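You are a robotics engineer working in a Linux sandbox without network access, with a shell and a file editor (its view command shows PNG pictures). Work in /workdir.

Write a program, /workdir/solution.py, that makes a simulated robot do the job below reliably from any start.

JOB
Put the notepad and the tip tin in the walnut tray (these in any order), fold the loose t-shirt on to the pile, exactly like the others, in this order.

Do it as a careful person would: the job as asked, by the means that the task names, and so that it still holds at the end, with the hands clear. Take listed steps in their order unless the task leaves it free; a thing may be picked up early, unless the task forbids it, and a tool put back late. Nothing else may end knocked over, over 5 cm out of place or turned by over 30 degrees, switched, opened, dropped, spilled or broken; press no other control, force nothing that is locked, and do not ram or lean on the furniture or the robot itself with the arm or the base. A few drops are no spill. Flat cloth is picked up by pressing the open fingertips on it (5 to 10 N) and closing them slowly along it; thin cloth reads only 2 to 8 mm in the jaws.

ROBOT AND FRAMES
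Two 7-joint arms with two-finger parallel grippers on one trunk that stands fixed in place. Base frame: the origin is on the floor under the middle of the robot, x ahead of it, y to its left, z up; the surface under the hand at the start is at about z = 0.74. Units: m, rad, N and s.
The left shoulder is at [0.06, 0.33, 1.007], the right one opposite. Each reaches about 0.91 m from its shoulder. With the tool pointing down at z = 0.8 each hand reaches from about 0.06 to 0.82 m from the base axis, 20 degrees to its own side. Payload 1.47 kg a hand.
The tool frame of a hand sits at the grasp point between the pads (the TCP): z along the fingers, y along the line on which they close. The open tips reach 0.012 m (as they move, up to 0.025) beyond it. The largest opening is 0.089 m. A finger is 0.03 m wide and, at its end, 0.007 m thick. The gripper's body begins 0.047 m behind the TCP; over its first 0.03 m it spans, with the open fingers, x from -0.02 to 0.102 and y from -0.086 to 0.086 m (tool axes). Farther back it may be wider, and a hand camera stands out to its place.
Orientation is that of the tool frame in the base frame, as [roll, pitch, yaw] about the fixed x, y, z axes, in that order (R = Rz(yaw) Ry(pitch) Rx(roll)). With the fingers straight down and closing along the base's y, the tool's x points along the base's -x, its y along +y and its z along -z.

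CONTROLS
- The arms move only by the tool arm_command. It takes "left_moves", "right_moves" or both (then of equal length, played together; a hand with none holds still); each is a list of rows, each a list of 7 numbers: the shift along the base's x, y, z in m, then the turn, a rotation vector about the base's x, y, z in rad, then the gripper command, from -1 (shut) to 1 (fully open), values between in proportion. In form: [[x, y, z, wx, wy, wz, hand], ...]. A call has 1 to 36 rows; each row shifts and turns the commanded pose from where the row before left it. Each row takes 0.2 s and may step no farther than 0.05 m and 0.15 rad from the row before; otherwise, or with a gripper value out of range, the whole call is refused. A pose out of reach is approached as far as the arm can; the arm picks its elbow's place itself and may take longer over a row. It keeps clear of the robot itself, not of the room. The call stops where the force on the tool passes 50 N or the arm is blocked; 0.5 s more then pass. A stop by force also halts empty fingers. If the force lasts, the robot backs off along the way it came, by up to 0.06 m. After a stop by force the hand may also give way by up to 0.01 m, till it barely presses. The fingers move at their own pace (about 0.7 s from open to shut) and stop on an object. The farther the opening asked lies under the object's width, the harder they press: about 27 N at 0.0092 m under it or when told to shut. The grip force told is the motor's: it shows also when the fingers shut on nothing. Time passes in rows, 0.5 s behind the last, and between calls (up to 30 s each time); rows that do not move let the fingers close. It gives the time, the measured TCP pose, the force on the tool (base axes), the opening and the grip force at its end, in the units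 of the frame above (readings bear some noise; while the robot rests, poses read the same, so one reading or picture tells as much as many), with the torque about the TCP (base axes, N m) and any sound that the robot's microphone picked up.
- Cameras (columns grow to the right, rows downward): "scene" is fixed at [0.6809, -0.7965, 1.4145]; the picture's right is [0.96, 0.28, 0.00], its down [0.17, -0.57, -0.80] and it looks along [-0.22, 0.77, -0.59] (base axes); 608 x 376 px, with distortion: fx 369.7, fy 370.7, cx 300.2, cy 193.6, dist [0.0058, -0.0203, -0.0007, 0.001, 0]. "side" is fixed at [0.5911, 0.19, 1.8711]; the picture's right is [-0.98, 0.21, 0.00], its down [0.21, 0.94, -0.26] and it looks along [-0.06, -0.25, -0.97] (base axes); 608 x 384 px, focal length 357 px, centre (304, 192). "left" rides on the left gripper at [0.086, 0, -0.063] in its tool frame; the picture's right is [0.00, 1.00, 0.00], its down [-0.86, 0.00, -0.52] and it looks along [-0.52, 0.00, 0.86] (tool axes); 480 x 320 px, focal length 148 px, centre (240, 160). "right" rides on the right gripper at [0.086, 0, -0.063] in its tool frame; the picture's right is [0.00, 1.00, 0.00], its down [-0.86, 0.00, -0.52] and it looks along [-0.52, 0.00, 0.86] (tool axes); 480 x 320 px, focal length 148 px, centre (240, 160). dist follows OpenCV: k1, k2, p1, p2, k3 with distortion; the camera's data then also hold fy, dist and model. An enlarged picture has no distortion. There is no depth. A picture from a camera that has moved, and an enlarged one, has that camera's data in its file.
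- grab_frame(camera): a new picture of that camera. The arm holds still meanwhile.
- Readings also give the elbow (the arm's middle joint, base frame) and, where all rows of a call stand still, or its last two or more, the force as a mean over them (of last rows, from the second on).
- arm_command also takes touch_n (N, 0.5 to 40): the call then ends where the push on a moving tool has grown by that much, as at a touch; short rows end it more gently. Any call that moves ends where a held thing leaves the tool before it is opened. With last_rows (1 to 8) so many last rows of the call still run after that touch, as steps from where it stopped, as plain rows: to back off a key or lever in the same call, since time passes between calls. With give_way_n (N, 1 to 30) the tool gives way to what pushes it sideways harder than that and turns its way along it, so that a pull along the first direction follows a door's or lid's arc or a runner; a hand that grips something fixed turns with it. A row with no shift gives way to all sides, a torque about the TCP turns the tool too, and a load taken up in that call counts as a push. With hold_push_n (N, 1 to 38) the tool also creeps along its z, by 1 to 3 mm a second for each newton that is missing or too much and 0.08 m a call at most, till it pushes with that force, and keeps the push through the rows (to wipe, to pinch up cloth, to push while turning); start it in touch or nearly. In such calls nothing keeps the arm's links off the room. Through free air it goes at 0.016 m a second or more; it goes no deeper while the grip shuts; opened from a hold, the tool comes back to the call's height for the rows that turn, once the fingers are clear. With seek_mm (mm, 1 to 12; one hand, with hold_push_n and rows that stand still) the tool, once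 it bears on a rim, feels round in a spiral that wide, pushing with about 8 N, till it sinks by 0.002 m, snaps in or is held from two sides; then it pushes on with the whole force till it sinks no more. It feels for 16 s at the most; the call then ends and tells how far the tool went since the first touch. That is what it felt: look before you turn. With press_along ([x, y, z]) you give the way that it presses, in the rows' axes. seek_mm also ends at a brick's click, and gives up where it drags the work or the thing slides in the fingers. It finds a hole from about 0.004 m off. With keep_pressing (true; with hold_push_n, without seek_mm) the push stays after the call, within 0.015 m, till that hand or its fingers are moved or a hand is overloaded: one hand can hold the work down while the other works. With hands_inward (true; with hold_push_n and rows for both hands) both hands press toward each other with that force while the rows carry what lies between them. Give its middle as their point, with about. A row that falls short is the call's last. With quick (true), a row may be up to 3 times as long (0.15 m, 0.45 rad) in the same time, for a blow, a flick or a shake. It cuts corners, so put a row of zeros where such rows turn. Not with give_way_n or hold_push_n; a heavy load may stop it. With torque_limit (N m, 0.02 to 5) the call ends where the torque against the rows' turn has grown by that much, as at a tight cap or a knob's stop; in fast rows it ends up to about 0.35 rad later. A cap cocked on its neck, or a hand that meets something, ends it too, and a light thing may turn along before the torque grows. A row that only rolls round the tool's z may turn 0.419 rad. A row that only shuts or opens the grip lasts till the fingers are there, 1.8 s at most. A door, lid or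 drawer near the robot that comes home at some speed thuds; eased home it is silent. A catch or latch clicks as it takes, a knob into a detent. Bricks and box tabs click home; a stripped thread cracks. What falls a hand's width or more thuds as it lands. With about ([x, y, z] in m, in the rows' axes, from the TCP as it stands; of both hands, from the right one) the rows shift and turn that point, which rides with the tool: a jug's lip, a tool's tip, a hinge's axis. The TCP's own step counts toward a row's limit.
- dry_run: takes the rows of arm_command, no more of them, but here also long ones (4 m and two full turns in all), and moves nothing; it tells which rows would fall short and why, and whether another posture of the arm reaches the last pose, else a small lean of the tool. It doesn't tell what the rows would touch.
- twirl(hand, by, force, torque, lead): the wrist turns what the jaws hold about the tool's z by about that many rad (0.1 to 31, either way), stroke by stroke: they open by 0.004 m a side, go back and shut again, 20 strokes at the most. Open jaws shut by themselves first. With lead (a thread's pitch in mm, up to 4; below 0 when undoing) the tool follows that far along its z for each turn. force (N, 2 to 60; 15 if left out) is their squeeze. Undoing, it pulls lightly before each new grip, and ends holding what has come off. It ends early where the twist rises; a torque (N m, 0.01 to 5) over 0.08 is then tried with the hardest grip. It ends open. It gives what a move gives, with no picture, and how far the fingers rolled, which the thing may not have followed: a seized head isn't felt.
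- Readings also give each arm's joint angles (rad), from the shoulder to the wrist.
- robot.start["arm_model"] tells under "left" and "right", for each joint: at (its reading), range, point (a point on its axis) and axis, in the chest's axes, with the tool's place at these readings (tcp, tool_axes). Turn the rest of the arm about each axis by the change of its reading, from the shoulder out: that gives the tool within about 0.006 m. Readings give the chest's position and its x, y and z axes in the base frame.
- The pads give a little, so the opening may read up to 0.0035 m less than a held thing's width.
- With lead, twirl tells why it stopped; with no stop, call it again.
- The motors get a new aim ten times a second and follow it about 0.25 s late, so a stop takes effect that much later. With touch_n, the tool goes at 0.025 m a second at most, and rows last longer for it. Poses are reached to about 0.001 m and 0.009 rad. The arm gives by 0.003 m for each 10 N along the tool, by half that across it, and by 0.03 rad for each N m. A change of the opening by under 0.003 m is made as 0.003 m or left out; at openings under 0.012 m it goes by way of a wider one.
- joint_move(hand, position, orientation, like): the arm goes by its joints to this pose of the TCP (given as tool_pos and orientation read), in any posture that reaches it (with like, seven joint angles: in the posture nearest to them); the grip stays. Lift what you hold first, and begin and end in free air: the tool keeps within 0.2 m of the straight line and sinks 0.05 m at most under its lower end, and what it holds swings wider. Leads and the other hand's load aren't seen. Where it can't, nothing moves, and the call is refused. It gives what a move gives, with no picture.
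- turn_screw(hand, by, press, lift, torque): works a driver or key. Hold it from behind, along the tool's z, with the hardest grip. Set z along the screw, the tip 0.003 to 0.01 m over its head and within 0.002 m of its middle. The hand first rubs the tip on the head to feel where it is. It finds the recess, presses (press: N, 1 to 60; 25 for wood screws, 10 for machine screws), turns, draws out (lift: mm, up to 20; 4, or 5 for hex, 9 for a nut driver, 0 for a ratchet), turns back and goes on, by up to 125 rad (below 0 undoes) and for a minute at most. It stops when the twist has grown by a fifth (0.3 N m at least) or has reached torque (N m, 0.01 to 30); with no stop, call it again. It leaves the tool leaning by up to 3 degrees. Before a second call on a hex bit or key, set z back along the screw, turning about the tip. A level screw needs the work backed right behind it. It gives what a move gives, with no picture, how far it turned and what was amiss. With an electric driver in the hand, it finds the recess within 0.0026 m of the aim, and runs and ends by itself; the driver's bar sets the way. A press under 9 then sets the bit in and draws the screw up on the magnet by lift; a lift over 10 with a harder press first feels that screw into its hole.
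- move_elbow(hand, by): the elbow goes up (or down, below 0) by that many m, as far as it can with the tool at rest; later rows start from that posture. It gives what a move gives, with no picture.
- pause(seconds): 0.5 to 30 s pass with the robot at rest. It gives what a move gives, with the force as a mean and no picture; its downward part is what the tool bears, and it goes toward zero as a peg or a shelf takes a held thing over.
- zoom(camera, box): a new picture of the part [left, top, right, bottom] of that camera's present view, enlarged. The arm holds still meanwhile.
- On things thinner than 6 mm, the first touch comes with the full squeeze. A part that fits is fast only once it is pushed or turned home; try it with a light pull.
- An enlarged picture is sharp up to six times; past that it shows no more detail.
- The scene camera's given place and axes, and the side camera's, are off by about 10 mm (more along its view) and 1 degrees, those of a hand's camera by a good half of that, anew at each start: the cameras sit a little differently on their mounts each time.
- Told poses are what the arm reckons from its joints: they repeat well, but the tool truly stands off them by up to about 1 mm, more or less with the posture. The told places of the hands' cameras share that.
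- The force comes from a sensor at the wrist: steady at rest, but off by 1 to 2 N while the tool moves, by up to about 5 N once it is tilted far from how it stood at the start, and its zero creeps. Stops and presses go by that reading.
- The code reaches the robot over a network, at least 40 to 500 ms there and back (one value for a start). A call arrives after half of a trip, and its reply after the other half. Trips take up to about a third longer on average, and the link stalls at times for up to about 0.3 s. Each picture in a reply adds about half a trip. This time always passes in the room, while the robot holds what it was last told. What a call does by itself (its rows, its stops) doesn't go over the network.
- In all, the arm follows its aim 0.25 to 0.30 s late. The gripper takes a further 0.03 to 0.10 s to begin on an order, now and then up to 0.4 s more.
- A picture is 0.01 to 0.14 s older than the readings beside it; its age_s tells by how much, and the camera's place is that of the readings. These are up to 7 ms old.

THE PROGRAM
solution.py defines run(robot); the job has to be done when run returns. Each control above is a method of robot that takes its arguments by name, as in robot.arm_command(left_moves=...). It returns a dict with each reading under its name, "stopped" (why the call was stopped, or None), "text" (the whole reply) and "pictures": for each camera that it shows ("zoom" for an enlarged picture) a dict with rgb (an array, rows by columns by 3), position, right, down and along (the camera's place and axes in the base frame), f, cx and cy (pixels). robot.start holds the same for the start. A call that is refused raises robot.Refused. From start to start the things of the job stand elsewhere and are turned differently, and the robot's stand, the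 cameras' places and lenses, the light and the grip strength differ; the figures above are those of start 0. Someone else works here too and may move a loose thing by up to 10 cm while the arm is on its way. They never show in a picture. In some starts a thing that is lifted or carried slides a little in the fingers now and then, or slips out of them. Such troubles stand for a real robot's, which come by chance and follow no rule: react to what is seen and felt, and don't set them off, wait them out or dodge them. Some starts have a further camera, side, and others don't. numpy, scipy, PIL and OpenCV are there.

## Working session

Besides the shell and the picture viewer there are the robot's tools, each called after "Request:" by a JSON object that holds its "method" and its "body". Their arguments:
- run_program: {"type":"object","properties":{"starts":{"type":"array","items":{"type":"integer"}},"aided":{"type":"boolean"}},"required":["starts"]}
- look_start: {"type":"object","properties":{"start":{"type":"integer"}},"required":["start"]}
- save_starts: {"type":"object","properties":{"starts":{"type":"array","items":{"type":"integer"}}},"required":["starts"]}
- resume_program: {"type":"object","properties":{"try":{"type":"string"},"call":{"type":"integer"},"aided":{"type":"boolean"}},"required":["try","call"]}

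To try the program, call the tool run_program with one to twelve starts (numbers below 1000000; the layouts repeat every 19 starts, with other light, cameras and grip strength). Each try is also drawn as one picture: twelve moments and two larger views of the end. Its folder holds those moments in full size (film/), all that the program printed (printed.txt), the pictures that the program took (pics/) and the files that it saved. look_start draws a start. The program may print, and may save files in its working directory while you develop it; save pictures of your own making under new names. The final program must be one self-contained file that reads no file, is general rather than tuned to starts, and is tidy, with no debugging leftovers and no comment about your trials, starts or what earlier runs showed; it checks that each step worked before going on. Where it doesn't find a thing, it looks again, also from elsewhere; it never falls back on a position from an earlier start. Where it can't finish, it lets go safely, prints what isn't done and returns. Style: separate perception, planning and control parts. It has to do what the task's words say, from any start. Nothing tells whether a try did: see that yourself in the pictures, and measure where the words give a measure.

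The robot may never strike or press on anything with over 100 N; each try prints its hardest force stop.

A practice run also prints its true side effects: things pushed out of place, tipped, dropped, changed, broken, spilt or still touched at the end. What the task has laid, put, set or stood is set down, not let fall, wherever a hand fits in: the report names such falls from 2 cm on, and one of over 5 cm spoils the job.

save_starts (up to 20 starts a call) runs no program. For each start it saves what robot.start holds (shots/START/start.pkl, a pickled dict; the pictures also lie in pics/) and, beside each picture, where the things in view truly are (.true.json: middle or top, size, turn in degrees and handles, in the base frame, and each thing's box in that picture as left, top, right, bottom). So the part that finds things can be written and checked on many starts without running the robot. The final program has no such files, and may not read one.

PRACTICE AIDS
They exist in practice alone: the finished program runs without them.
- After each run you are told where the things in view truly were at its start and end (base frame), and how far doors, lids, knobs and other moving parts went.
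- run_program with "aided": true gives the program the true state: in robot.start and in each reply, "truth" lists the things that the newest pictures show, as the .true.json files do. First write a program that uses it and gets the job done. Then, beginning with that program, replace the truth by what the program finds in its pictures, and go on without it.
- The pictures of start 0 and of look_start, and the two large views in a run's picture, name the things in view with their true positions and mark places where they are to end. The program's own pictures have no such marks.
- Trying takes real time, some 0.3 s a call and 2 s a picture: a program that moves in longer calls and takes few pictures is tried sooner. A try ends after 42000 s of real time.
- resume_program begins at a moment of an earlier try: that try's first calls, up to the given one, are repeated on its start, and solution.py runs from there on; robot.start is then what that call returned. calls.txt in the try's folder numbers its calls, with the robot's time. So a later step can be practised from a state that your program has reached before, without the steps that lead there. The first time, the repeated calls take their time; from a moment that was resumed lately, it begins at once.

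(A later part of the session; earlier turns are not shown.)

```bash
cd /workdir; cat dev/p3_shirt.py
```

```text
# ----------------------------------------------------------------------------
# Perception: the loose shirt
# ----------------------------------------------------------------------------

def pattern_points():
    """Evenly spaced points of the open shirt's outline, and their outward normals."""
    points, normals = [], []
    for a, b in zip(HALF_PATTERN[:-1], HALF_PATTERN[1:]):
        count = max(1, round(norm(b - a) / 0.006))
        points += [a + (b - a) * (k + 0.5) / count for k in range(count)]
        normals += [unit(b - a)[::-1] * (1, -1)] * count
    return np.vstack([points, np.multiply(points, (-1, 1))]), np.vstack([normals, np.multiply(normals, (-1, 1))])


PATTERN, PATTERN_NORMALS = pattern_points()
ACROSS, DOWN = PATTERN.T
COLLAR = (abs(ACROSS) < 0.115) & (DOWN < 0.1)
HEM = DOWN > SHIRT_LENGTH - 0.001


def shoulder_part(side, out_to):
    return (side * ACROSS > 0.115) & (side * ACROSS < out_to) & (DOWN < 0.17)


def side_part(side):
    return (side * ACROSS > SHIRT_HALF_WIDTH - 0.001) & (DOWN > 0.32)


def shoulder_down(across):
    return float(np.interp(abs(across), HALF_PATTERN[:7, 0], HALF_PATTERN[:7, 1]))


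class Cloth:
    """The loose shirt's silhouette and print as they lie on the table."""

    def __init__(self, mask, pale):
        self.mask = filled(mask)
        self.logo = pale & ~mask & (depth_in(self.mask) > 0.01)
        self.centre = GRID[self.mask].mean(0)
        rim = max(cv2.findContours(self.mask.astype(np.uint8), cv2.RETR_EXTERNAL, cv2.CHAIN_APPROX_NONE)[0], key=len)
        self.outline = ndimage.gaussian_filter1d(GRID[rim[:, 0, 1], rim[:, 0, 0]], 1.0, axis=0, mode='wrap')
        tangents = np.roll(self.outline, -3, axis=0) - np.roll(self.outline, 3, axis=0)
        self.normals = tangents[:, ::-1] * (1, -1) / (np.linalg.norm(tangents, axis=1, keepdims=True) + 1e-9)
        if sample(self.mask, self.outline + 0.006 * self.normals).mean() > 0.5:
            self.normals *= -1
        self.outline += self.normals * CELL / 2
        self.edges = cKDTree(np.hstack([self.outline, 0.015 * self.normals]))

    def right_end(self):
        return self.outline[np.argmin(self.outline[:, 1])]

    def logo_within(self, distance, point):
        return area(self.logo & (np.linalg.norm(GRID - point, axis=-1) < distance)) > 0.15 * LOGO_AREA

    def logo_place(self):
        """The middle of what shows of the print, or None."""
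        return GRID[self.logo].mean(0) if area(self.logo) > 0.15 * LOGO_AREA else None

    def farthest_from(self, origin, usable):
        """The place that lies farthest from a point among the usable ones well inside the cloth, or None."""
        inner = GRID[(depth_in(self.mask) > 0.016) & usable]
        return inner[np.argmax(np.linalg.norm(inner - origin, axis=1))] if len(inner) else None

    def nearest_edge(self, points, normals):
        """Distances to, and numbers of, the nearest outline points that face the same way."""
        return self.edges.query(np.concatenate([points, 0.015 * normals], -1))

    def tips(self, radius=0.035):
        """For each outline point: the share of cloth round it, and the way into the cloth."""
        kernel = disc(radius).astype(np.float32)
        share = cv2.filter2D(self.mask.astype(np.float32), -1, kernel / kernel.sum())
        rows, cols = np.gradient(cv2.GaussianBlur(share, (0, 0), 2))
        inward = -np.stack([sample(rows, self.outline), sample(cols, self.outline)], -1)
        return sample(share, self.outline), inward / (np.linalg.norm(inward, axis=1, keepdims=True) + 1e-9)


def pale_part(view, z):
    """Where the top view is much lighter than the cloth."""
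    return view.top(view.light > 1.6 * np.median(view.light[view.cloth() > 0.99]), z) > 0.5


def find_cloth(view, pile, z=TABLE_Z + 0.004, margin=0.012):
    """The shirt's part that lies beside the pile (or with the pile's left part, within a margin below zero), or None."""
    beside = (pile.beyond(GRID) > margin) & (GRID[..., 1] > pile.centre[1] - 0.4)
    cloth = view.cloth()
    parts = blobs(opened(view.footprint(cloth, z, z + 0.03) & beside, 0.008), 0.003)
    if not parts:
        return None
    near = depth_in(~parts[0]) < 0.04
    return Cloth(blobs((view.top(cloth, z) > 0.5) & beside & near, 0.0)[0], pale_part(view, z))


class Shirt:
    """The pattern laid over the cloth; across is positive on the near side of a shirt with its hem to the left."""

    def __init__(self, cloth, origin, frame):
        self.cloth, self.origin, self.frame = cloth, origin, frame
        self.across, self.down = unit(frame[:, 0]), unit(frame[:, 1])

    def point(self, across, down):
        return self.origin + self.frame @ (across, down)

    def locate(self, points):
        return (points - self.origin) @ np.linalg.inv(self.frame).T

    def placed(self, part):
        return self.origin + PATTERN[part] @ self.frame.T, PATTERN_NORMALS[part] @ self.frame.T

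    def shows(self, part, within=0.012):
        """The share of a part of the pattern that the silhouette follows."""
        return float(np.mean(self.cloth.nearest_edge(*self.placed(part))[0] < within))

    def logo_share(self):
        """How much of the print on the chest shows."""
        across, down = self.locate(GRID[self.cloth.logo]).T
        return np.count_nonzero((abs(across) < 0.06) & (abs(down - LOGO_DOWN) < 0.08)) * CELL ** 2 / LOGO_AREA

    def face_up(self):
        return self.logo_share() > 0.1

    def lies_flat(self):
        """Whether it lies along the table with the print, the collar, the far side and the hem where they belong."""
        return (self.logo_share() > 0.7 and abs(self.down[0] + 0.03) < 0.11 and abs(norm(self.frame[:, 1]) - 1) < 0.03
                and self.shows(COLLAR) > 0.5 and self.shows(side_part(FAR)) > 0.7
                and self.shows(HEM & (ACROSS > -0.2) & (ACROSS < 0.08), 0.018) > 0.8)

    def offers_shoulder(self):
        """Whether the hem is to the left and the near shoulder lies open."""
        return self.down[1] > 0.5 and self.shows(shoulder_part(NEAR, 0.2)) > 0.7

    def from_corner(self, point):
        """How far a place is from where the near hem corner belongs."""
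        return norm(point - self.point(NEAR * SHIRT_HALF_WIDTH, SHIRT_LENGTH))

    def corner(self):
        """The cloth's end towards the near hem corner, and the way into the cloth from there."""
        out = unit(NEAR * self.across + self.down)
        return self.cloth.outline[np.argmax(self.cloth.outline @ out)], -out

    def shoulder(self, across, inset):
        """A place just inside the shoulder's edge."""
        inside = self.point(across, shoulder_down(across) + 0.04)
        return inside - (np.clip(run_length(self.cloth.mask, inside, -self.down), 0.025, 0.05) - inset) * self.down

    def hem(self, across, inset):
        """A place just inside the hem."""
        inside = self.point(across, SHIRT_LENGTH - 0.08)
        return inside + (run_length(self.cloth.mask, inside, self.down) - inset) * self.down

    def fitted(self, part, stiffness):
        """The pattern pulled on to the silhouette; the stiffer, the less it shears and stretches."""
        shirt = self
        for grasp in (0.04, 0.025, 0.015, 0.01, 0.008, 0.008):
            distance, index = self.cloth.nearest_edge(*shirt.placed(part))
            weight = 1 / (1 + (distance / grasp) ** 2)
            edge, normal = self.cloth.outline[index], self.cloth.normals[index]
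            design = np.hstack([normal, normal * PATTERN[part, :1], normal * PATTERN[part, 1:]]) * weight[:, None]
            turn, _, back = np.linalg.svd(shirt.frame)
            a, d = (turn @ back).T
            zero = np.zeros(2)
            strain = stiffness * np.array([np.r_[zero, a, zero], np.r_[zero, zero, d], 0.3 * np.r_[zero, d, a]])
            values = np.linalg.lstsq(np.vstack([design, strain]),
                                     np.r_[np.sum(edge * normal, 1) * weight, stiffness, stiffness, 0], rcond=None)[0]
            shirt = Shirt(self.cloth, values[:2], values[2:].reshape(2, 2).T)
        return shirt


def find_collar(cloth):
    """The pattern laid with its collar on the one in the silhouette, or None."""
    outline, span = cloth.outline, 2 * HALF_PATTERN[3, 0]
    yoke = COLLAR | shoulder_part(1, 0.2) | shoulder_part(-1, 0.2)
    candidates = []
    for k in range(0, len(outline), 2):
        ahead = outline[(k + np.arange(50, 110)) % len(outline)]
        other = ahead[np.argmin(abs(np.linalg.norm(ahead - outline[k], axis=1) - span))]
        origin, across = (outline[k] + other) / 2, unit(other - outline[k])
        down = np.array([across[1], -across[0]])
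        if sample(cloth.mask, origin)[0]:
            continue
        for sign in (1, -1):
            shirt = Shirt(cloth, origin, sign * np.column_stack([across, down]))
            if sample(cloth.mask, shirt.point(0, 0.05))[0]:
                misses = np.minimum(cloth.nearest_edge(*shirt.placed(yoke))[0], 0.015)
                candidates.append((np.average(misses, weights=1 + 2 * COLLAR[yoke]), k, shirt))
    if not candidates:
        return None
    shirt = min(candidates, key=lambda candidate: candidate[0])[2].fitted(yoke, 1.0)
    logo = cloth.logo_place()
    agrees = logo is None or norm(shirt.locate(logo) - (0, LOGO_DOWN)) < 0.07
    return shirt if agrees and shirt.shows(COLLAR, 0.008) > 0.75 and area(cloth.mask) > 0.1 else None


def find_on_diagonal(cloth, sleeve, corner):
    """The pattern laid by where the far sleeve and the near hem corner were held, and moved on to the near shoulder."""
    yaw = bearing(corner - sleeve) - 0.86
    frame = np.column_stack([heading(yaw + np.pi / 2), heading(yaw)])
    shirt = Shirt(cloth, sleeve - frame @ (-0.335, 0.113), frame)
    beyond = run_length(cloth.mask, shirt.point(0.17, shoulder_down(0.17) + 0.08), -shirt.down) - 0.08
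    return Shirt(cloth, shirt.origin - beyond * shirt.down, frame) if abs(beyond) < 0.04 else None


def find_body(cloth, side=FAR):
    """The pattern fitted to the collar, one side and the hem, or None."""
    shirt = find_collar(cloth)
    return shirt and shirt.fitted(COLLAR | shoulder_part(side, 0.2) | side_part(side) | HEM, 1.0)


class Strip:
    """The shirt with both sides tucked under; its axis is centred on the middle of the hem and faces that way."""

    def __init__(self, cloth, rough, length):
        self.mask, self.length = cloth.mask, length
        box = centred(self.mask, rough, np.linspace(-0.2, 0.24, 12))
        self.axis = Box(box.point(run_length(self.mask, box.centre, heading(box.yaw))), box.size, box.yaw)

    @staticmethod
    def of(shirt):
        strip = Strip(shirt.cloth, Box(shirt.point(0, 0.36), (SHIRT_LENGTH, PILE_SIZE[1]), bearing(shirt.down)), 0)
        strip.length, strip.collar_off = (strip.axis.centre - shirt.origin) @ turn(strip.axis.yaw * UP)[:2, :2]
        return strip

    def sides(self, from_hem):
        """How far the near and the far side lie from the axis, at these distances from the hem."""
        return edges_of(self.mask, self.axis, -np.asarray(from_hem))

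    def is_even(self):
        sides = self.sides(np.arange(0.04, 0.62, 0.02))
        return (abs(self.length - SHIRT_LENGTH) < 0.025 and abs(self.collar_off) < 0.022
                and np.all(abs(sides - STRIP_WIDTH / 2) < 0.022))


class Folded:
    """The pile's top shirt as seen from over it; places are (ahead, left) from the pile's middle."""

    def __init__(self, view, pile, z):
        mask = blobs((view.top(view.cloth(), z) > 0.5) & (pile.beyond(GRID) < 0.1), 0.0)[0]
        cloth = Cloth(mask, pale_part(view, z))
        axes = turn(pile.yaw * UP)[:2, :2]
        outline, logo = (cloth.outline - pile.centre) @ axes, (GRID[cloth.logo] - pile.centre) @ axes
        self.low, self.high = outline.min(0), outline.max(0)
        self.peaks = np.array([max(outline[side * outline[:, 1] > 0], key=lambda point: point[0]) for side in (1, -1)])
        self.logo_share = area(cloth.logo) / LOGO_AREA
        self.logo, self.turned = (logo.mean(0), half_turn(bearing(np.linalg.eigh(np.cov(logo.T))[1][:, 1]))) if len(logo) > 9 else (np.ones(2), 1.0)
        chest = (Box(pile.point(-0.025), (0.25, 0.2), pile.yaw).beyond(GRID) < 0) & (depth_in(mask) > 0.006)
        self.pleat = pleat_shade(view.top(np.log(view.rgb.sum(-1) + 18), z), chest)


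def pleat_shade(light, region):
    """The steepest change of the light's logarithm across x, per millimetre, that keeps on along x."""
    slope = np.gradient(cv2.GaussianBlur(light, (0, 0), 0.8), axis=1) * region / (1000 * CELL)
    return float(abs(ndimage.gaussian_filter1d(slope, 0.009 / CELL, axis=0)).max())
```

```bash
cd /workdir; cat dev/p4_plan.py dev/p5_ctl.py
```

```text
# ----------------------------------------------------------------------------
# Planning: tool poses within the arms' reach
# ----------------------------------------------------------------------------

FINGERS_DOWN = np.diag([1.0, -1.0, -1.0])
CAMERA_PLACE = np.array([0.086, 0.0, -0.063])
ALONG_X, ALONG_Y = np.pi / 2, 0.0  # the yaws at which the jaws close along the base's x and y
CROSS_FOLD = 0.365  # from the collar's peaks
CROSS_GAP, CROSS_TILT = 0.15, 0.1  # of the hands that hold the strip across its middle


@dataclass
class Pose:
    """A waypoint; what is None stays as it is."""
    position: np.ndarray = None
    axes: np.ndarray = None
    opening: float = None

    def shifted(self, by, opening=None):
        return Pose(self.position + by, self.axes, opening)

    def step_to(self, other):
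        """The shift and the turn that lead to another pose."""
        return np.r_[other.position - self.position, Rotation.from_matrix(other.axes @ self.axes.T).as_rotvec()]


def in_steps(starts, paths, pace):
    """Each hand's poses, row by row, on its way through the waypoints; the hands reach them together."""
    steps, now = {hand: [] for hand in paths}, dict(starts)
    for k in range(max(map(len, paths.values()))):
        goals = {}
        for hand, path in paths.items():
            given = vars(path[min(k, len(path) - 1)])
            goals[hand] = Pose(**{name: old if given[name] is None else given[name] for name, old in vars(now[hand]).items()})
        legs = {hand: now[hand].step_to(goals[hand]) for hand in paths}
        count = max(1, *(int(np.ceil(max(norm(leg[:3]) / pace[0], norm(leg[3:]) / pace[1]) - 1e-6)) for leg in legs.values()))
        for hand, leg in legs.items():
            steps[hand] += [Pose(now[hand].position + share * leg[:3], turn(share * leg[3:]) @ now[hand].axes, goals[hand].opening)
                            for share in np.arange(1, count + 1) / count]
        now = goals
    return steps


def tool_axes(yaw, lean=0.0, towards=None):
    """Fingers down with the camera on the side of yaw, then leant so that they point out towards a bearing."""
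    towards = yaw if towards is None else towards
    return turn(lean * at(heading(towards - np.pi / 2), 0)) @ turn(yaw * UP) @ FINGERS_DOWN


WAITING = Pose(np.array([0.48, -0.36, 1.15]), tool_axes(0, 0.1), FULL_OPENING)  # the right hand, out of the left one's way


def outward(hand, point):
    return bearing(point[:2] - SHOULDER[hand][:2])


def slack(hand, point, axes):
    """How much farther the arm could stretch at this pose."""
    arm = point - SHOULDER[hand]
    along = arm @ axes[:, 2]
    return ARM_SPAN - np.hypot(norm(arm - along * axes[:, 2]) - WRIST_OFFSET, along - WRIST_LENGTH)


def reach_left(hand, offset, z, reach=0.885):
    """How far the hand gets from its shoulder along one level axis, at an offset along the other."""
    return float(np.sqrt(max(reach ** 2 - offset ** 2 - (z - SHOULDER[hand][2]) ** 2, 0.0)))


def farthest_x(hand, y, z, reach=0.885):
    return SHOULDER[hand][0] + reach_left(hand, y - SHOULDER[hand][1], z, reach)


def clearance(hand, point, axes):
    """How much nearer the wrist could come to the other arm's foot."""
    return norm((point - WRIST_LENGTH * axes[:, 2] - SHOULDER[OTHER[hand]])[:2]) - WRIST_CLEARANCE


def carrying(hand, point, yaw, spare=0.025):
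    """A pose in the air that leans away from the shoulder no more than the reach and the other arm ask."""
    point = np.array(point, float)
    choices = [tool_axes(yaw, lean, outward(hand, point)) for lean in np.arange(0, 2.3, 0.05)]
    return Pose(point, max(choices, key=lambda axes: min(slack(hand, point, axes) - spare, clearance(hand, point, axes), 0)))


def tip_drop(lean, opening):
    """How far the fingertips lie under the TCP."""
    beyond = np.interp(opening, (0.035, 0.05, 0.07, 0.089), (0.025, 0.023, 0.019, 0.012))
    return float(beyond * np.cos(lean) + 0.015 * np.sin(lean))


@dataclass
class Stance:
    """How a hand stands on a surface, with both fingertips equally low."""
    xy: np.ndarray
    yaw: float
    lean: float

    def pose(self, surface, opening):
        return Pose(at(self.xy, surface + tip_drop(self.lean, opening)), tool_axes(self.yaw, self.lean), opening)

    def moved(self, ahead):
        return Stance(self.xy + ahead * heading(self.yaw), self.yaw, self.lean)

    def drawn_back(self, hand):
        """The stance on the same place with the wrist nearer to its own shoulder."""
        return Stance(self.xy, self.yaw + np.clip(outward(hand, self.xy) - self.yaw, -0.15, 0.15), min(self.lean + 0.15, 1.0))


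def stance_at(hand, xy, yaw, most_turn=0.9, least_lean=0.0, most_lean=1.0):
    """The stance nearest to upright at that yaw (or its opposite) which reaches the place, or None."""
    yaw = outward(hand, xy) + half_turn(yaw - outward(hand, xy))
    crossing = xy[1] * (1 if hand == RIGHT else -1)
    least_lean = min(most_lean, max(least_lean, np.interp(crossing, (0.2, 0.4), (0.0, 0.3))))
    options = [(lean + 0.8 * abs(turn), lean, yaw + turn) for lean in np.arange(least_lean, most_lean + 0.01, 0.05)
               for turn in np.linspace(-most_turn, most_turn, 2 * int(most_turn / 0.1 + 0.5) + 1)]
    for _, lean, turned in sorted(options):
        point, axes = at(xy, TABLE_Z + 0.04), tool_axes(turned, lean)
        if slack(hand, point, axes) > 0.01 and clearance(hand, point, axes) > 0:
            return Stance(np.array(xy, float), turned, lean)
    return None


def looking(hand, target, height):
    """A pose whose camera looks at a place on the table, from as nearly over it as the arm gets."""
    home = SHOULDER[hand][:2] + (0.3, 0)
    over = np.array([target[0], min(target[1], 0.12) if hand == RIGHT else max(target[1], -0.12)])
    for share in np.arange(1, -0.01, -0.05):
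        eye = at(home + share * (over - home), TABLE_Z + height)
        sight = unit(at(target, TABLE_Z) - eye)
        axes = tool_axes(0, np.arccos(-sight[2]), bearing(sight)) @ FINGERS_DOWN @ tool_axes(0, 0.25)
        if slack(hand, eye - axes @ CAMERA_PLACE, axes) > 0.02:
            break
    return Pose(eye - axes @ CAMERA_PLACE, axes, FULL_OPENING)


def calibration_poses(hand, target):
    """Poses that show a landmark from several sides, distances and rolls."""
    towards, poses = outward(hand, target), []
    for lean, distance, roll in ((0.6, 0.5, 0.0), (0.4, 0.36, 0.9), (0.4, 0.36, -0.9), (0.8, 0.24, 0.0)):
        axes = tool_axes(towards + roll, lean, towards)
        poses.append(Pose(target - axes[:, 2] * distance, axes))
    return poses


def paths_of(waypoints, yaws, spare=0.025):
    """Each hand's way through its points, carrying at its yaw."""
    return {hand: [carrying(hand, point, yaws[hand], spare) for point in points] for hand, points in waypoints.items()}


def diagonal_ends(near, y, tray):
    """How far out the right and the left hand lay the stretched diagonal, so that it passes the tray by."""
    for back in np.arange(0, 0.16, 0.01):
        right = min(near + 0.47 - back, farthest_x(RIGHT, y, TABLE_Z + 0.06))
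        left = min(near + 0.47 + min(back, 0.08), farthest_x(LEFT, y + 0.78, TABLE_Z + 0.06))
        gaps = tray.beyond(np.linspace((right, y), (left, y + 0.78), 40))
        if gaps[0] > 0.05 and gaps.min() > 0.02:
            break
    return (right, left) if back else (min(right, left),) * 2


def side_lay(near, y, length, reach, towards):
    """Both hands' points for laying down the shirt that hangs by its side, towards the robot or away from it."""
    def point(hand, x, height):
        own_y = y if hand == RIGHT else y + length
        return min(x, farthest_x(hand, own_y, TABLE_Z + height, reach)), own_y, TABLE_Z + height

    if towards:
        start = min(point(RIGHT, near + 0.525, 0.43)[0], point(LEFT, near + 0.525, 0.48)[0])
        end = max(start - 0.455, near - 0.02)
    else:
        start = near + 0.03
        end = point(RIGHT, start + 0.455, 0.043)[0]
    # (share of the way, the right hand's height, how much farther on and higher the left one is)
    steps = ((0, 0.55, 0, 0.05), (0, 0.43, 0, 0.05), (0.43, 0.23, 0.02, 0.04), (0.93, 0.053, 0.04, 0.015), (1, 0.043, 0.045, 0))
    return {RIGHT: [point(RIGHT, start + share * (end - start), z) for share, z, _, _ in steps],
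            LEFT: [point(LEFT, start + share * (end - start) + np.sign(end - start) * on, z + dz) for share, z, on, dz in steps]}


def cross_stances(strip, shift=(0.0, 0.0)):
    """Where the hands pinch the strip across its middle if it were shifted by so much, or None."""
    to_fold, yaw = strip.length - CROSS_FOLD, strip.axis.yaw - np.pi / 2
    (near,), (far,) = strip.sides([to_fold])
    left = stance_at(LEFT, strip.axis.point(-to_fold, (near - far - CROSS_GAP) / 2) + shift, yaw, 0.5, 0, 0.45)
    right = left and stance_at(RIGHT, strip.axis.point(-to_fold, (near - far + CROSS_GAP) / 2) + shift, yaw, 0.5,
                               left.lean + 0.25, left.lean + 0.5)
    return right and {LEFT: left, RIGHT: right}


def pile_lay(pile, top, start, out):
    """The steps that bring the doubled strip over the pile's far end (two) and lay it towards the robot."""
    angle = pile.yaw + np.pi / 2
    steps = ((pile.point(out), 0.39), (pile.point(min(out, 0.185)), 0.35), (pile.point(-0.11), 0.08), (pile.point(-0.17), 0.045))
    return ([(at((start + pile.point(0.1)) / 2 - (0, 0.07), top + 0.41), angle - 0.2, CROSS_TILT)]
            + [(at(xy, top + z), angle, CROSS_TILT if z > 0.1 else CROSS_TILT * (z - 0.045) / 0.07) for xy, z in steps])


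@dataclass
class CrossHold:
    """Both hands on the line across the strip's middle, as they pinched it."""
    stances: dict
    gap: float

    @property
    def angle(self):
        return bearing(self.stances[LEFT].xy - self.stances[RIGHT].xy)

    def pose(self, hand, middle, angle, tilt):
        """The fingers tilt towards each other, which keeps the hanging sides from flaring, and pitch as the reach asks."""
        stance, line, inward = self.stances[hand], at(heading(angle), 0), 1 if hand == RIGHT else -1
        point, closing = middle - inward * self.gap / 2 * line, np.cross(line, UP)
        level = tool_axes(stance.yaw + angle - self.angle, stance.lean)
        options = sorted((abs(pitch) + 2 * more, pitch, more) for pitch in np.arange(-1.8, 1.85, 0.1) for more in np.arange(0, 0.9, 0.1))
        choices = [turn(pitch * line) @ turn(inward * (tilt + more) * closing) @ level for _, pitch, more in options]
        return Pose(point, max(choices, key=lambda axes: min(slack(hand, point, axes), 0.025)))

    def paths(self, steps):
        """Both hands' ways for steps of (the line's middle, its angle, the tilt)."""
        return {hand: [self.pose(hand, *step) for step in steps] for hand in HANDS}


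def tip_to_take(cloth, free, near):
    """The stance of the left hand on the most pointed end of the cloth near a place, or None."""
    share, inward = cloth.tips()
    places = cloth.outline + 0.02 * inward
    cost = share + 0.5 * np.linalg.norm(places - near, axis=1)
    usable = sample(free, places) & (np.linalg.norm(places - SHOULDER[LEFT][:2], axis=1) < 0.84)
    if not usable.any():
        return None
    best = np.argmin(np.where(usable, cost, np.inf))
    return stance_at(LEFT, places[best], bearing(inward[best]), most_turn=1.5)


# ----------------------------------------------------------------------------
# Control
# ----------------------------------------------------------------------------

# Paces as the most that one row shifts and turns.
FREE, BRISK, STEADY, CREEP = (0.12, 0.4), (0.07, 0.25), (0.049, 0.148), (0.003, 0.05)
MOST_ROWS = 36
EASY_POSTURE = [0.0, -0.74, 0.0, 1.85, 0.0, 1.53, 0.0]
FINGER_FREE_BOX = [90, 0, 390, 200]
ONE_LAYER, TWO_LAYERS = 0.0012, 0.0054  # the least opening that such a pinch of cloth reads
PINCH_PUSH = 8.0


def grip_command(opening):
    return float(np.clip(2 * opening / FULL_OPENING - 1, -1, 1))


class Arms:
    """Moves, grips and pictures, with the latest readings."""

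    def __init__(self, robot):
        self.robot, self.readings = robot, dict(robot.start)
        self.opening = {hand: self.width(hand) for hand in HANDS}
        self.mounts = {hand: np.zeros(6) for hand in HANDS}

    def call(self, control, **arguments):
        try:
            reply = getattr(self.robot, control)(**arguments)
        except self.robot.Refused as refusal:
            raise Mishap(f'{control} was refused: {refusal}')
        self.readings.update(reply)
        trace_call(self, control, reply)  # DEV
        return reply

    def position(self, hand):
        return np.array(self.readings[hand + '_tool_pos'], float)

    def axes(self, hand):
        return Rotation.from_euler('xyz', self.readings[hand + '_orientation']).as_matrix()

    def yaw(self, hand):
        return bearing(self.axes(hand)[:, 0])

    def width(self, hand):
        return self.readings[hand + '_width']

    def span(self):
        return norm(self.position(LEFT) - self.position(RIGHT))

    def raised(self, hand, by):
        return Pose(self.position(hand) + by * UP)

    def look(self, hand, box=FINGER_FREE_BOX):
        if box is None:
            picture = self.call('grab_frame', camera=hand)['pictures'][hand]
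        else:
            picture = self.call('zoom', camera=hand, box=box)['pictures']['zoom']
        return View(hand, picture, self.mounts[hand])

    def unwind(self, hand, pose):
        """Go to a pose by the joints, into an easy posture with the elbow up."""
        self.call('joint_move', hand=hand, position=pose.position.tolist(), like=EASY_POSTURE,
                  orientation=Rotation.from_matrix(pose.axes).as_euler('xyz').tolist())

    def retire(self, poses):
        """Bring the empty hands to these poses in an easy posture, by whichever way is open."""
        with suppress(Mishap):
            self.follow({hand: [self.raised(hand, 0.05).shifted(0, FULL_OPENING)] for hand in poses}, BRISK)
        waiting = dict(poses)
        for hand in 2 * list(poses):
            with suppress(Mishap):
                if hand in waiting:
                    self.unwind(hand, waiting[hand])
                    del waiting[hand]
        for hand, pose in waiting.items():
            self.go(hand, pose, pace=FREE)
            self.unwind(hand, pose)

    def park(self, hand):
        self.unwind(hand, Pose(np.array([0.36, SHOULDER[hand][1], 1.3]), tool_axes(0, 0.5)))

    def pose(self, hand):
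        return Pose(self.position(hand), self.axes(hand), self.opening[hand])

    def rows(self, steps):
        """The arm command's rows for each hand's poses."""
        return {hand + '_moves': [[*a.step_to(b).tolist(), grip_command(b.opening)]
                                  for a, b in zip([self.pose(hand)] + poses, poses)]
                for hand, poses in steps.items()}

    def follow(self, paths, pace=STEADY, **options):
        """Take the hands through their waypoints in step; tells whether a touch that was asked for ended that."""
        if pace[0] > 0.05:
            options['quick'] = True
        for _ in range(30):
            steps = in_steps({hand: self.pose(hand) for hand in paths}, paths, pace)
            reply = self.call('arm_command', **self.rows({hand: own[:MOST_ROWS] for hand, own in steps.items()}), **options)
            # A row that falls short is the last of a call for two hands; a small miss is passed over.
            short = len(paths) > 1 and re.search(r'out of reach.*?row (\d+)', reply['text'])
            done = int(short[1]) if short else MOST_ROWS
            aims = {hand: own[:done][-1] for hand, own in steps.items()}
            self.opening.update({hand: aim.opening for hand, aim in aims.items()})
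            paths = {hand: own[done + bool(short):] or own[done:] for hand, own in steps.items()}
            if reply['stopped'] and 'touch_n' not in options:
                raise Mishap(f"a move ended early ({reply['stopped']})")
            if reply['stopped'] or not all(paths.values()):
                return bool(reply['stopped'])
            if self.off(aims) > 0.06:
                break
        raise Mishap('a hand does not get along its way')

    def off(self, poses):
        return max(norm(self.position(hand) - pose.position) for hand, pose in poses.items())

    def in_reach(self, paths):
        text = self.call('dry_run', **self.rows(in_steps({hand: self.pose(hand) for hand in paths}, paths, FREE)))['text']
        trace('dry', text[:170] if 'fall short' in text else 'ok')  # DEV
        return 'fall short' not in text

    def first_in_reach(self, plans):
        """The first of several sets of paths that the arms can follow, or else the last."""
        for paths in plans:
            if self.in_reach(paths):
                break
        return paths

    def go(self, hand, *path, pace=STEADY, **options):
        return self.follow({hand: path}, pace, **options)

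    def feel_down(self, hand, most):
        """Lower the hand until it, or what it holds, touches something."""
        return self.go(hand, self.raised(hand, -most), pace=CREEP, touch_n=3.5)

    def hover(self, stances, surface, opening):
        """Bring the open hands over their places, leaning more where the arms ask for it; gives the stances taken."""
        if None in stances.values():
            raise Mishap('the cloth is out of reach')
        for _ in range(4):
            poses = {hand: stance.pose(surface + 0.055, opening) for hand, stance in stances.items()}
            paths = {hand: [pose.shifted(-0.08 * pose.axes[:, 2], opening), pose] for hand, pose in poses.items()}
            if self.in_reach({hand: path + [path[-1].shifted(-0.05 * UP)] for hand, path in paths.items()}):
                self.follow(paths, FREE)
                return stances
            hand = RIGHT if RIGHT in stances else LEFT
            stances = {**stances, hand: stances[hand].drawn_back(hand)}
        raise Mishap('the cloth is out of reach')

    def pinch(self, stances, surface, opening):
        """Lower the open fingertips on to the cloth, press, and close them slowly along it."""
        poses = {hand: stance.pose(surface + 0.005, opening) for hand, stance in stances.items()}
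        if self.follow({hand: [pose] for hand, pose in poses.items()}, touch_n=5) and len(poses) > 1:
            for hand, pose in poses.items():
                if self.off({hand: pose}) > 0.012:
                    self.go(hand, pose, touch_n=5)
        if any(norm((self.position(hand) - pose.position)[:2]) > 0.015 for hand, pose in poses.items()):
            raise Mishap('a hand did not get to its place')
        self.follow({hand: [Pose(opening=w) for w in np.linspace(opening, 0, 6)] for hand in poses}, hold_push_n=PINCH_PUSH)

    def take(self, stances, surface=TABLE_Z, opening=0.04, least=ONE_LAYER):
        """Pinch the cloth and lift it a little; a hand that got too little of it pinches again. Gives the stances taken."""
        planned = self.hover(stances, surface, opening)
        taken, hands = dict(planned), list(planned)
        for attempt, ahead in enumerate((0, 0, 0.01, -0.01)):
            taken.update({hand: planned[hand].moved(ahead if hand == LEFT else -ahead) for hand in hands})
            if attempt:
                self.follow({hand: [Pose(opening=opening)] * 3 + [taken[hand].pose(surface + 0.035, opening)] for hand in hands})
            self.pinch({hand: taken[hand] for hand in hands}, surface, opening)
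            self.follow({hand: [self.raised(hand, 0.02)] for hand in hands})
            hands = [hand for hand in hands if not self.holding([hand], least)]
            if not hands:
                return taken
        raise Mishap('the cloth could not be pinched')

    def holding(self, hands, least=ONE_LAYER):
        return all(self.width(hand) > least for hand in hands)

    def expect_cloth(self, hands, least=ONE_LAYER):
        if not self.holding(hands, least):
            raise Mishap('the cloth is not in the fingers')

    def stretch(self, most, force=2.5):
        """Draw the hands apart till the cloth between them is taut; gives their distance."""
        apart = unit(self.position(LEFT) - self.position(RIGHT)) * most / 2
        self.follow({LEFT: [Pose(self.position(LEFT) + apart)], RIGHT: [Pose(self.position(RIGHT) - apart)]},
                    (0.005, 0.05), touch_n=force)
        self.expect_cloth(HANDS)
        return self.span()

    def release(self, hands, opening=0.04):
        """Open the fingers and draw them out of the cloth."""
        self.follow({hand: [Pose(opening=opening)] * 3 + [self.raised(hand, 0.05).shifted(-0.05 * self.axes(hand)[:, 2])]
                     for hand in hands})
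```

```bash
cd /workdir; cat dev/p2_find.py dev/p6_job.py
```

```text
# ----------------------------------------------------------------------------
# Perception: the table, the pile, the tray and the small things
# ----------------------------------------------------------------------------

@dataclass
class Table:
    """The two edges that bound the work: the near one (x) and the left one (y)."""
    near: float
    left: float


def run_length(mask, start, direction, limit=0.45):
    """How far the mask goes on from a point in a direction."""
    steps = np.arange(0, limit, CELL / 2)
    inside = sample(mask, start + np.outer(steps, direction))
    return float(steps[np.argmin(inside)]) if not inside.all() else limit


def edges_of(mask, box, stations):
    """How far the mask reaches to the left and to the right of a rectangle's axis, at stations along it."""
    side = heading(box.yaw + np.pi / 2)
    return np.array([[run_length(mask, box.point(s), way) for s in stations] for way in (side, -side)])


def centred(mask, box, stations):
    """The rectangle shifted sideways and turned on to the mask's middle line."""
    left, right = edges_of(mask, box, stations)
    slope, offset = np.polyfit(stations, (left - right) / 2, 1)
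    return Box(box.point(0, offset), box.size, box.yaw + slope)


def find_pile(view, top):
    """The rectangle of the folded shirts, from their fold to their collar's peaks, or None."""
    for part in blobs(opened(view.top(view.cloth(), top - 0.006) > 0.5, 0.006), 0.06):
        box, solid = Box.around(GRID[part]), hull(part)
        if box.measures(PILE_SIZE, 0.05) and area(filled(part)) > 0.78 * np.prod(box.size):
            box = centred(solid, box, np.linspace(-0.13, 0.1, 12))
            to_fold = run_length(solid, box.centre, -heading(box.yaw))
            return Box(box.point(PILE_SIZE[0] / 2 - to_fold), PILE_SIZE, box.yaw)
    return None


def find_table(view, pile):
    """The table's edges, each as the sharpest fall in brightness away from the pile."""
    light = np.log(view.top(view.light, TABLE_Z) + 1)

    def edge(profile, places, low, high):
        rise = np.gradient(ndimage.gaussian_filter1d(profile, 1.5))
        return float(places[np.argmax(np.where((places > low) & (places < high), rise, -np.inf))])

    x, y = pile.centre
    near = edge(-np.median(light[:, (GRID_Y > y + 0.2) & (GRID_Y < y + 0.9)], axis=1), GRID_X, x - 0.4, x - 0.18)
    left = edge(np.median(light[(GRID_X > near + 0.03) & (GRID_X < near + 0.6)], axis=0), GRID_Y, y + 0.9, y + 1.3)
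    return Table(near, left)


def find_tray(view, pile):
    """The tray's outer rectangle, or None."""
    rim = TABLE_Z + TRAY_HEIGHT
    around = abs(pile.beyond(GRID) - 0.05) < 0.04
    wood = np.percentile(view.top(view.light, rim)[around], 75)
    dark = (view.light < 0.55 * wood) & (view.redness < 0.2) & (view.warmth > 0.05)
    for part in blobs(opened(view.footprint(dark, TABLE_Z, rim) & (pile.beyond(GRID) > 0.005), 0.002), 0.004):
        box = Box.around(GRID[part])
        if box.measures(TRAY_SIZE, 0.02):
            return box
    return None


def tin_shapes(view):
    """Silhouettes of the picture's yellow things, made whole where glare cuts into them."""
    yellow = (view.yellow > 0.27) & (view.redness < 0.0) & (view.warmth < 0.27) & (view.light > 30)
    _, labels, stats, _ = cv2.connectedComponentsWithStats(yellow.astype(np.uint8))
    sizes = stats[1:, cv2.CC_STAT_AREA]
    return [hull(labels == k + 1) for k in np.argsort(-sizes)[:6] if sizes[k] > 20]


def find_item(view, item, region, floor):
    """The rectangle of the tin or the notepad, standing at height floor in the region, or None."""
    if item is TIN:
        parts = [view.footprint(shape, floor, floor + item.height) & region for shape in tin_shapes(view)]
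    else:
        cover = view.top((view.warmth < 0.06) & (view.blue > 0.72) & (view.light > 30), floor + item.height) > 0.5
        parts = blobs(opened(filled(closed(cover & region, 0.002)), 0.008), 0.0)
    for part in parts:
        if area(part) > 0.45 * item.length * item.width:
            box = Box.around(GRID[part])
            if box.measures((item.length, item.width), 0.02):
                return box if box.size[0] > box.size[1] else Box(box.centre, box.size[::-1], box.yaw + np.pi / 2)
    return None


def sight_tin(view, near):
    """The middle of the tin's silhouette, in pixels, or None."""
    if view.covers(Box(near[:2], (0.09, 0.09), 0), near[2]):
        for shape in tin_shapes(view):
            middle = np.argwhere(shape).mean(0)[::-1]
            if norm(middle - view.pixel(near)) < 0.04 * view.picture['f'] / norm(near - view.position):
                return middle
    return None


def sight_tray(view, pile):
    """The middle of the tray, in pixels, or None."""
    tray = find_tray(view, pile)
    if tray is None or not view.covers(tray, TABLE_Z):
        return None
    return view.pixel(at(tray.centre, TABLE_Z + TRAY_HEIGHT / 2))


# ----------------------------------------------------------------------------
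# The job: getting to know the table, and the small things
# ----------------------------------------------------------------------------

class Bench:
    """What is known of the table, the pile and the tray, and the looks that tell it."""

    def __init__(self, arms):
        self.arms, self.pile_top, self.tray = arms, TABLE_Z + 0.04, None
        for hand in (RIGHT, LEFT):
            arms.park(hand)
        self.pile = self.search(lambda view: find_pile(view, self.pile_top), 'the pile', (0.5, -0.2))
        self.calibrate()
        self.find_pile()
        self.table = find_table(arms.look(LEFT, None), self.pile)

    def search(self, find, what, place, hand=RIGHT, height=0.52):
        """Look for something from over a place, and then from elsewhere."""
        for shift, higher in (((0, 0), 0), ((-0.1, 0.12), 0.06), ((0.08, -0.12), -0.06), ((0, 0.25), 0.08)):
            self.arms.go(hand, looking(hand, np.add(place, shift), height + higher), pace=FREE)
            found = find(self.arms.look(hand))
            if found is not None:
                return found
        raise Mishap(f'{what} is not to be seen')

    def find_pile(self):
        self.pile = self.search(lambda view: find_pile(view, self.pile_top), 'the pile', self.pile.centre)

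    def find_tray(self):
        self.tray = self.search(lambda view: find_tray(view, self.pile), 'the tray', self.pile.point(0.2))
        return self.tray

    def free(self):
        """Where a hand may pinch on the table: clear of its edges, the pile and the tray."""
        return ((GRID[..., 0] > self.table.near + 0.025) & (GRID[..., 1] < self.table.left - 0.13)
                & (self.pile.beyond(GRID) > 0.035) & (self.tray.beyond(GRID) > 0.06))

    def item_in(self, view, item):
        """The item's rectangle and the height of what it stands on, or None."""
        on_pile = find_item(view, item, self.pile.beyond(GRID) < 0.05, self.pile_top)
        if on_pile is not None and self.pile.beyond(on_pile.centre) < 0:
            return on_pile, self.pile_top
        beside = find_item(view, item, self.pile.beyond(GRID) < 0.3, TABLE_Z + TRAY_FLOOR / 2)
        return None if beside is None else (beside, TABLE_Z)

    def find_item(self, item):
        return self.search(lambda view: self.item_in(view, item), 'the ' + item.name, self.pile.point(0.12))

    def calibrate(self):
        """Correct both hand cameras' mounts from several looks at the tin and the tray."""
        arms = self.arms
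        for _ in range(2):
            box, floor = self.find_item(TIN)
            marks = {'tin': at(box.centre, floor + TIN.height / 2), 'tray': at(self.find_tray().centre, TABLE_Z)}
            views = []
            for hand in (RIGHT, LEFT):
                for pose in calibration_poses(hand, marks['tin']):
                    arms.go(hand, pose, pace=FREE)
                    views.append(arms.look(hand))
                arms.park(hand)
                views.append(arms.look(hand, None))
            sightings = [(view, name, pixel) for view in views
                         for name, pixel in (('tin', sight_tin(view, marks['tin'])), ('tray', sight_tray(view, self.pile)))
                         if pixel is not None]
            if len(sightings) >= 10:
                mounts, _, misses = calibrate(sightings, marks)
                trace('calibration', len(sightings), np.percentile(misses, [50, 85, 100]), mounts)  # DEV
                if np.percentile(misses, 85) < 2:
                    arms.mounts = mounts
                    return


class Stowing:
    """Takes the small things from the pile to the tray with the right hand."""

    def __init__(self, arms, bench):
        self.arms, self.bench = arms, bench

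    def is_in(self, tray, box, item):
        rim = [box.centre + item.width / 2 * heading(a) for a in np.arange(8) * np.pi / 4]
        return tray.beyond(rim if item is TIN else box.corners()).max() < 0.004

    def stow(self, item):
        """Tells whether the item is seen in the tray in the end."""
        for tries_left in range(5, -1, -1):
            try:
                tray = self.bench.find_tray()
                box, floor = self.bench.find_item(item)
                trace(item.name, box, floor, tray)  # DEV
                if self.is_in(tray, box, item):
                    return True
                if tries_left:
                    self.put(item, tray, *self.pick(item, tray, box, floor))
            except Mishap as mishap:
                print(f'{item.name}: {mishap}')
                self.let_go()
        return False

    def place_in(self, tray, item):
        """The stance for setting the item down, as near to its place in the tray as the arm gets."""
        for nearer in np.linspace(0, (TRAY_SIZE[0] - item.length) / 2 - 0.012, 3):
            stance = stance_at(RIGHT, tray.point(-nearer, item.place), tray.yaw, most_turn=0.2, most_lean=0.85)
            if stance:
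                return stance
        return Stance(tray.point(-nearer, item.place), tray.yaw, 0.95)

    def pick(self, item, tray, box, floor):
        """Grip the item, leaning as the tray will ask; gives that lean and the TCP's height over the item's foot."""
        arms, opening = self.arms, item.width + 0.028
        goal = self.place_in(tray, item)
        for _ in range(4):
            stance = Stance(box.centre, goal.yaw if item is TIN else half_turn(box.yaw), goal.lean)
            over = stance.pose(floor + item.height + 0.008, opening)
            arms.go(RIGHT, over.shifted(-0.1 * over.axes[:, 2], opening), pace=FREE)
            seen, floor = self.bench.item_in(arms.look(RIGHT), item) or self.bench.find_item(item)
            moved, box = norm(seen.centre - box.centre), seen
            if moved < 0.015:
                break
        stance = Stance(box.centre, goal.yaw if item is TIN else half_turn(box.yaw), goal.lean)
        arms.go(RIGHT, stance.pose(floor + item.height + 0.008, opening))
        touched = arms.feel_down(RIGHT, item.height + 0.022)
        found = arms.position(RIGHT)[2] - tip_drop(stance.lean, opening)
        trace('floor', found, touched, box)  # DEV
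        if found > floor + 0.01:
            raise Mishap('a finger came down on something')
        grip = stance.pose(found + 0.004, item.width)
        arms.go(RIGHT, Pose(grip.position), *[Pose(opening=item.width - 0.007)] * 3)
        self.expect(item)
        return stance.lean, grip.position[2] - found

    def expect(self, item):
        if abs(self.arms.width(RIGHT) - item.width) > 0.005:
            raise Mishap('it is not in the fingers')

    def put(self, item, tray, lean, stand):
        """Carry the item low over the pile and set it down on the tray's floor."""
        arms = self.arms
        carry = self.bench.pile_top + 0.01 + stand
        start = Pose(at(arms.position(RIGHT), carry), arms.axes(RIGHT))
        arms.go(RIGHT, start)
        for _ in range(3):
            self.expect(item)
            seen = find_tray(arms.look(LEFT, None), self.bench.pile)
            if seen is not None and norm(seen.centre - tray.centre) > 0.012:
                tray = seen
            goal = self.place_in(tray, item)
            arms.go(RIGHT, Pose(at(goal.xy, carry), tool_axes(goal.yaw, lean)))
            self.expect(item)
            arms.feel_down(RIGHT, carry - stand - TABLE_Z + 0.008)
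            foot = arms.position(RIGHT)[2] - stand
            trace('foot', foot)  # DEV
            if foot < TABLE_Z + TRAY_FLOOR + 0.011:
                arms.go(RIGHT, *[Pose(opening=item.width + 0.012)] * 3, arms.raised(RIGHT, 0.09))
                return
            arms.go(RIGHT, Pose(at(goal.xy, carry)), start)
        raise Mishap("it does not get down to the tray's floor")

    def let_go(self):
        """Set down what the hand may still hold, and get clear."""
        arms = self.arms
        try:
            if arms.width(RIGHT) > arms.opening[RIGHT] + 0.002:
                arms.feel_down(RIGHT, 0.06)
            arms.go(RIGHT, *[Pose(opening=arms.width(RIGHT) + 0.012)] * 3, arms.raised(RIGHT, 0.1))
        except Mishap as mishap:
            print(f'letting go: {mishap}')
```

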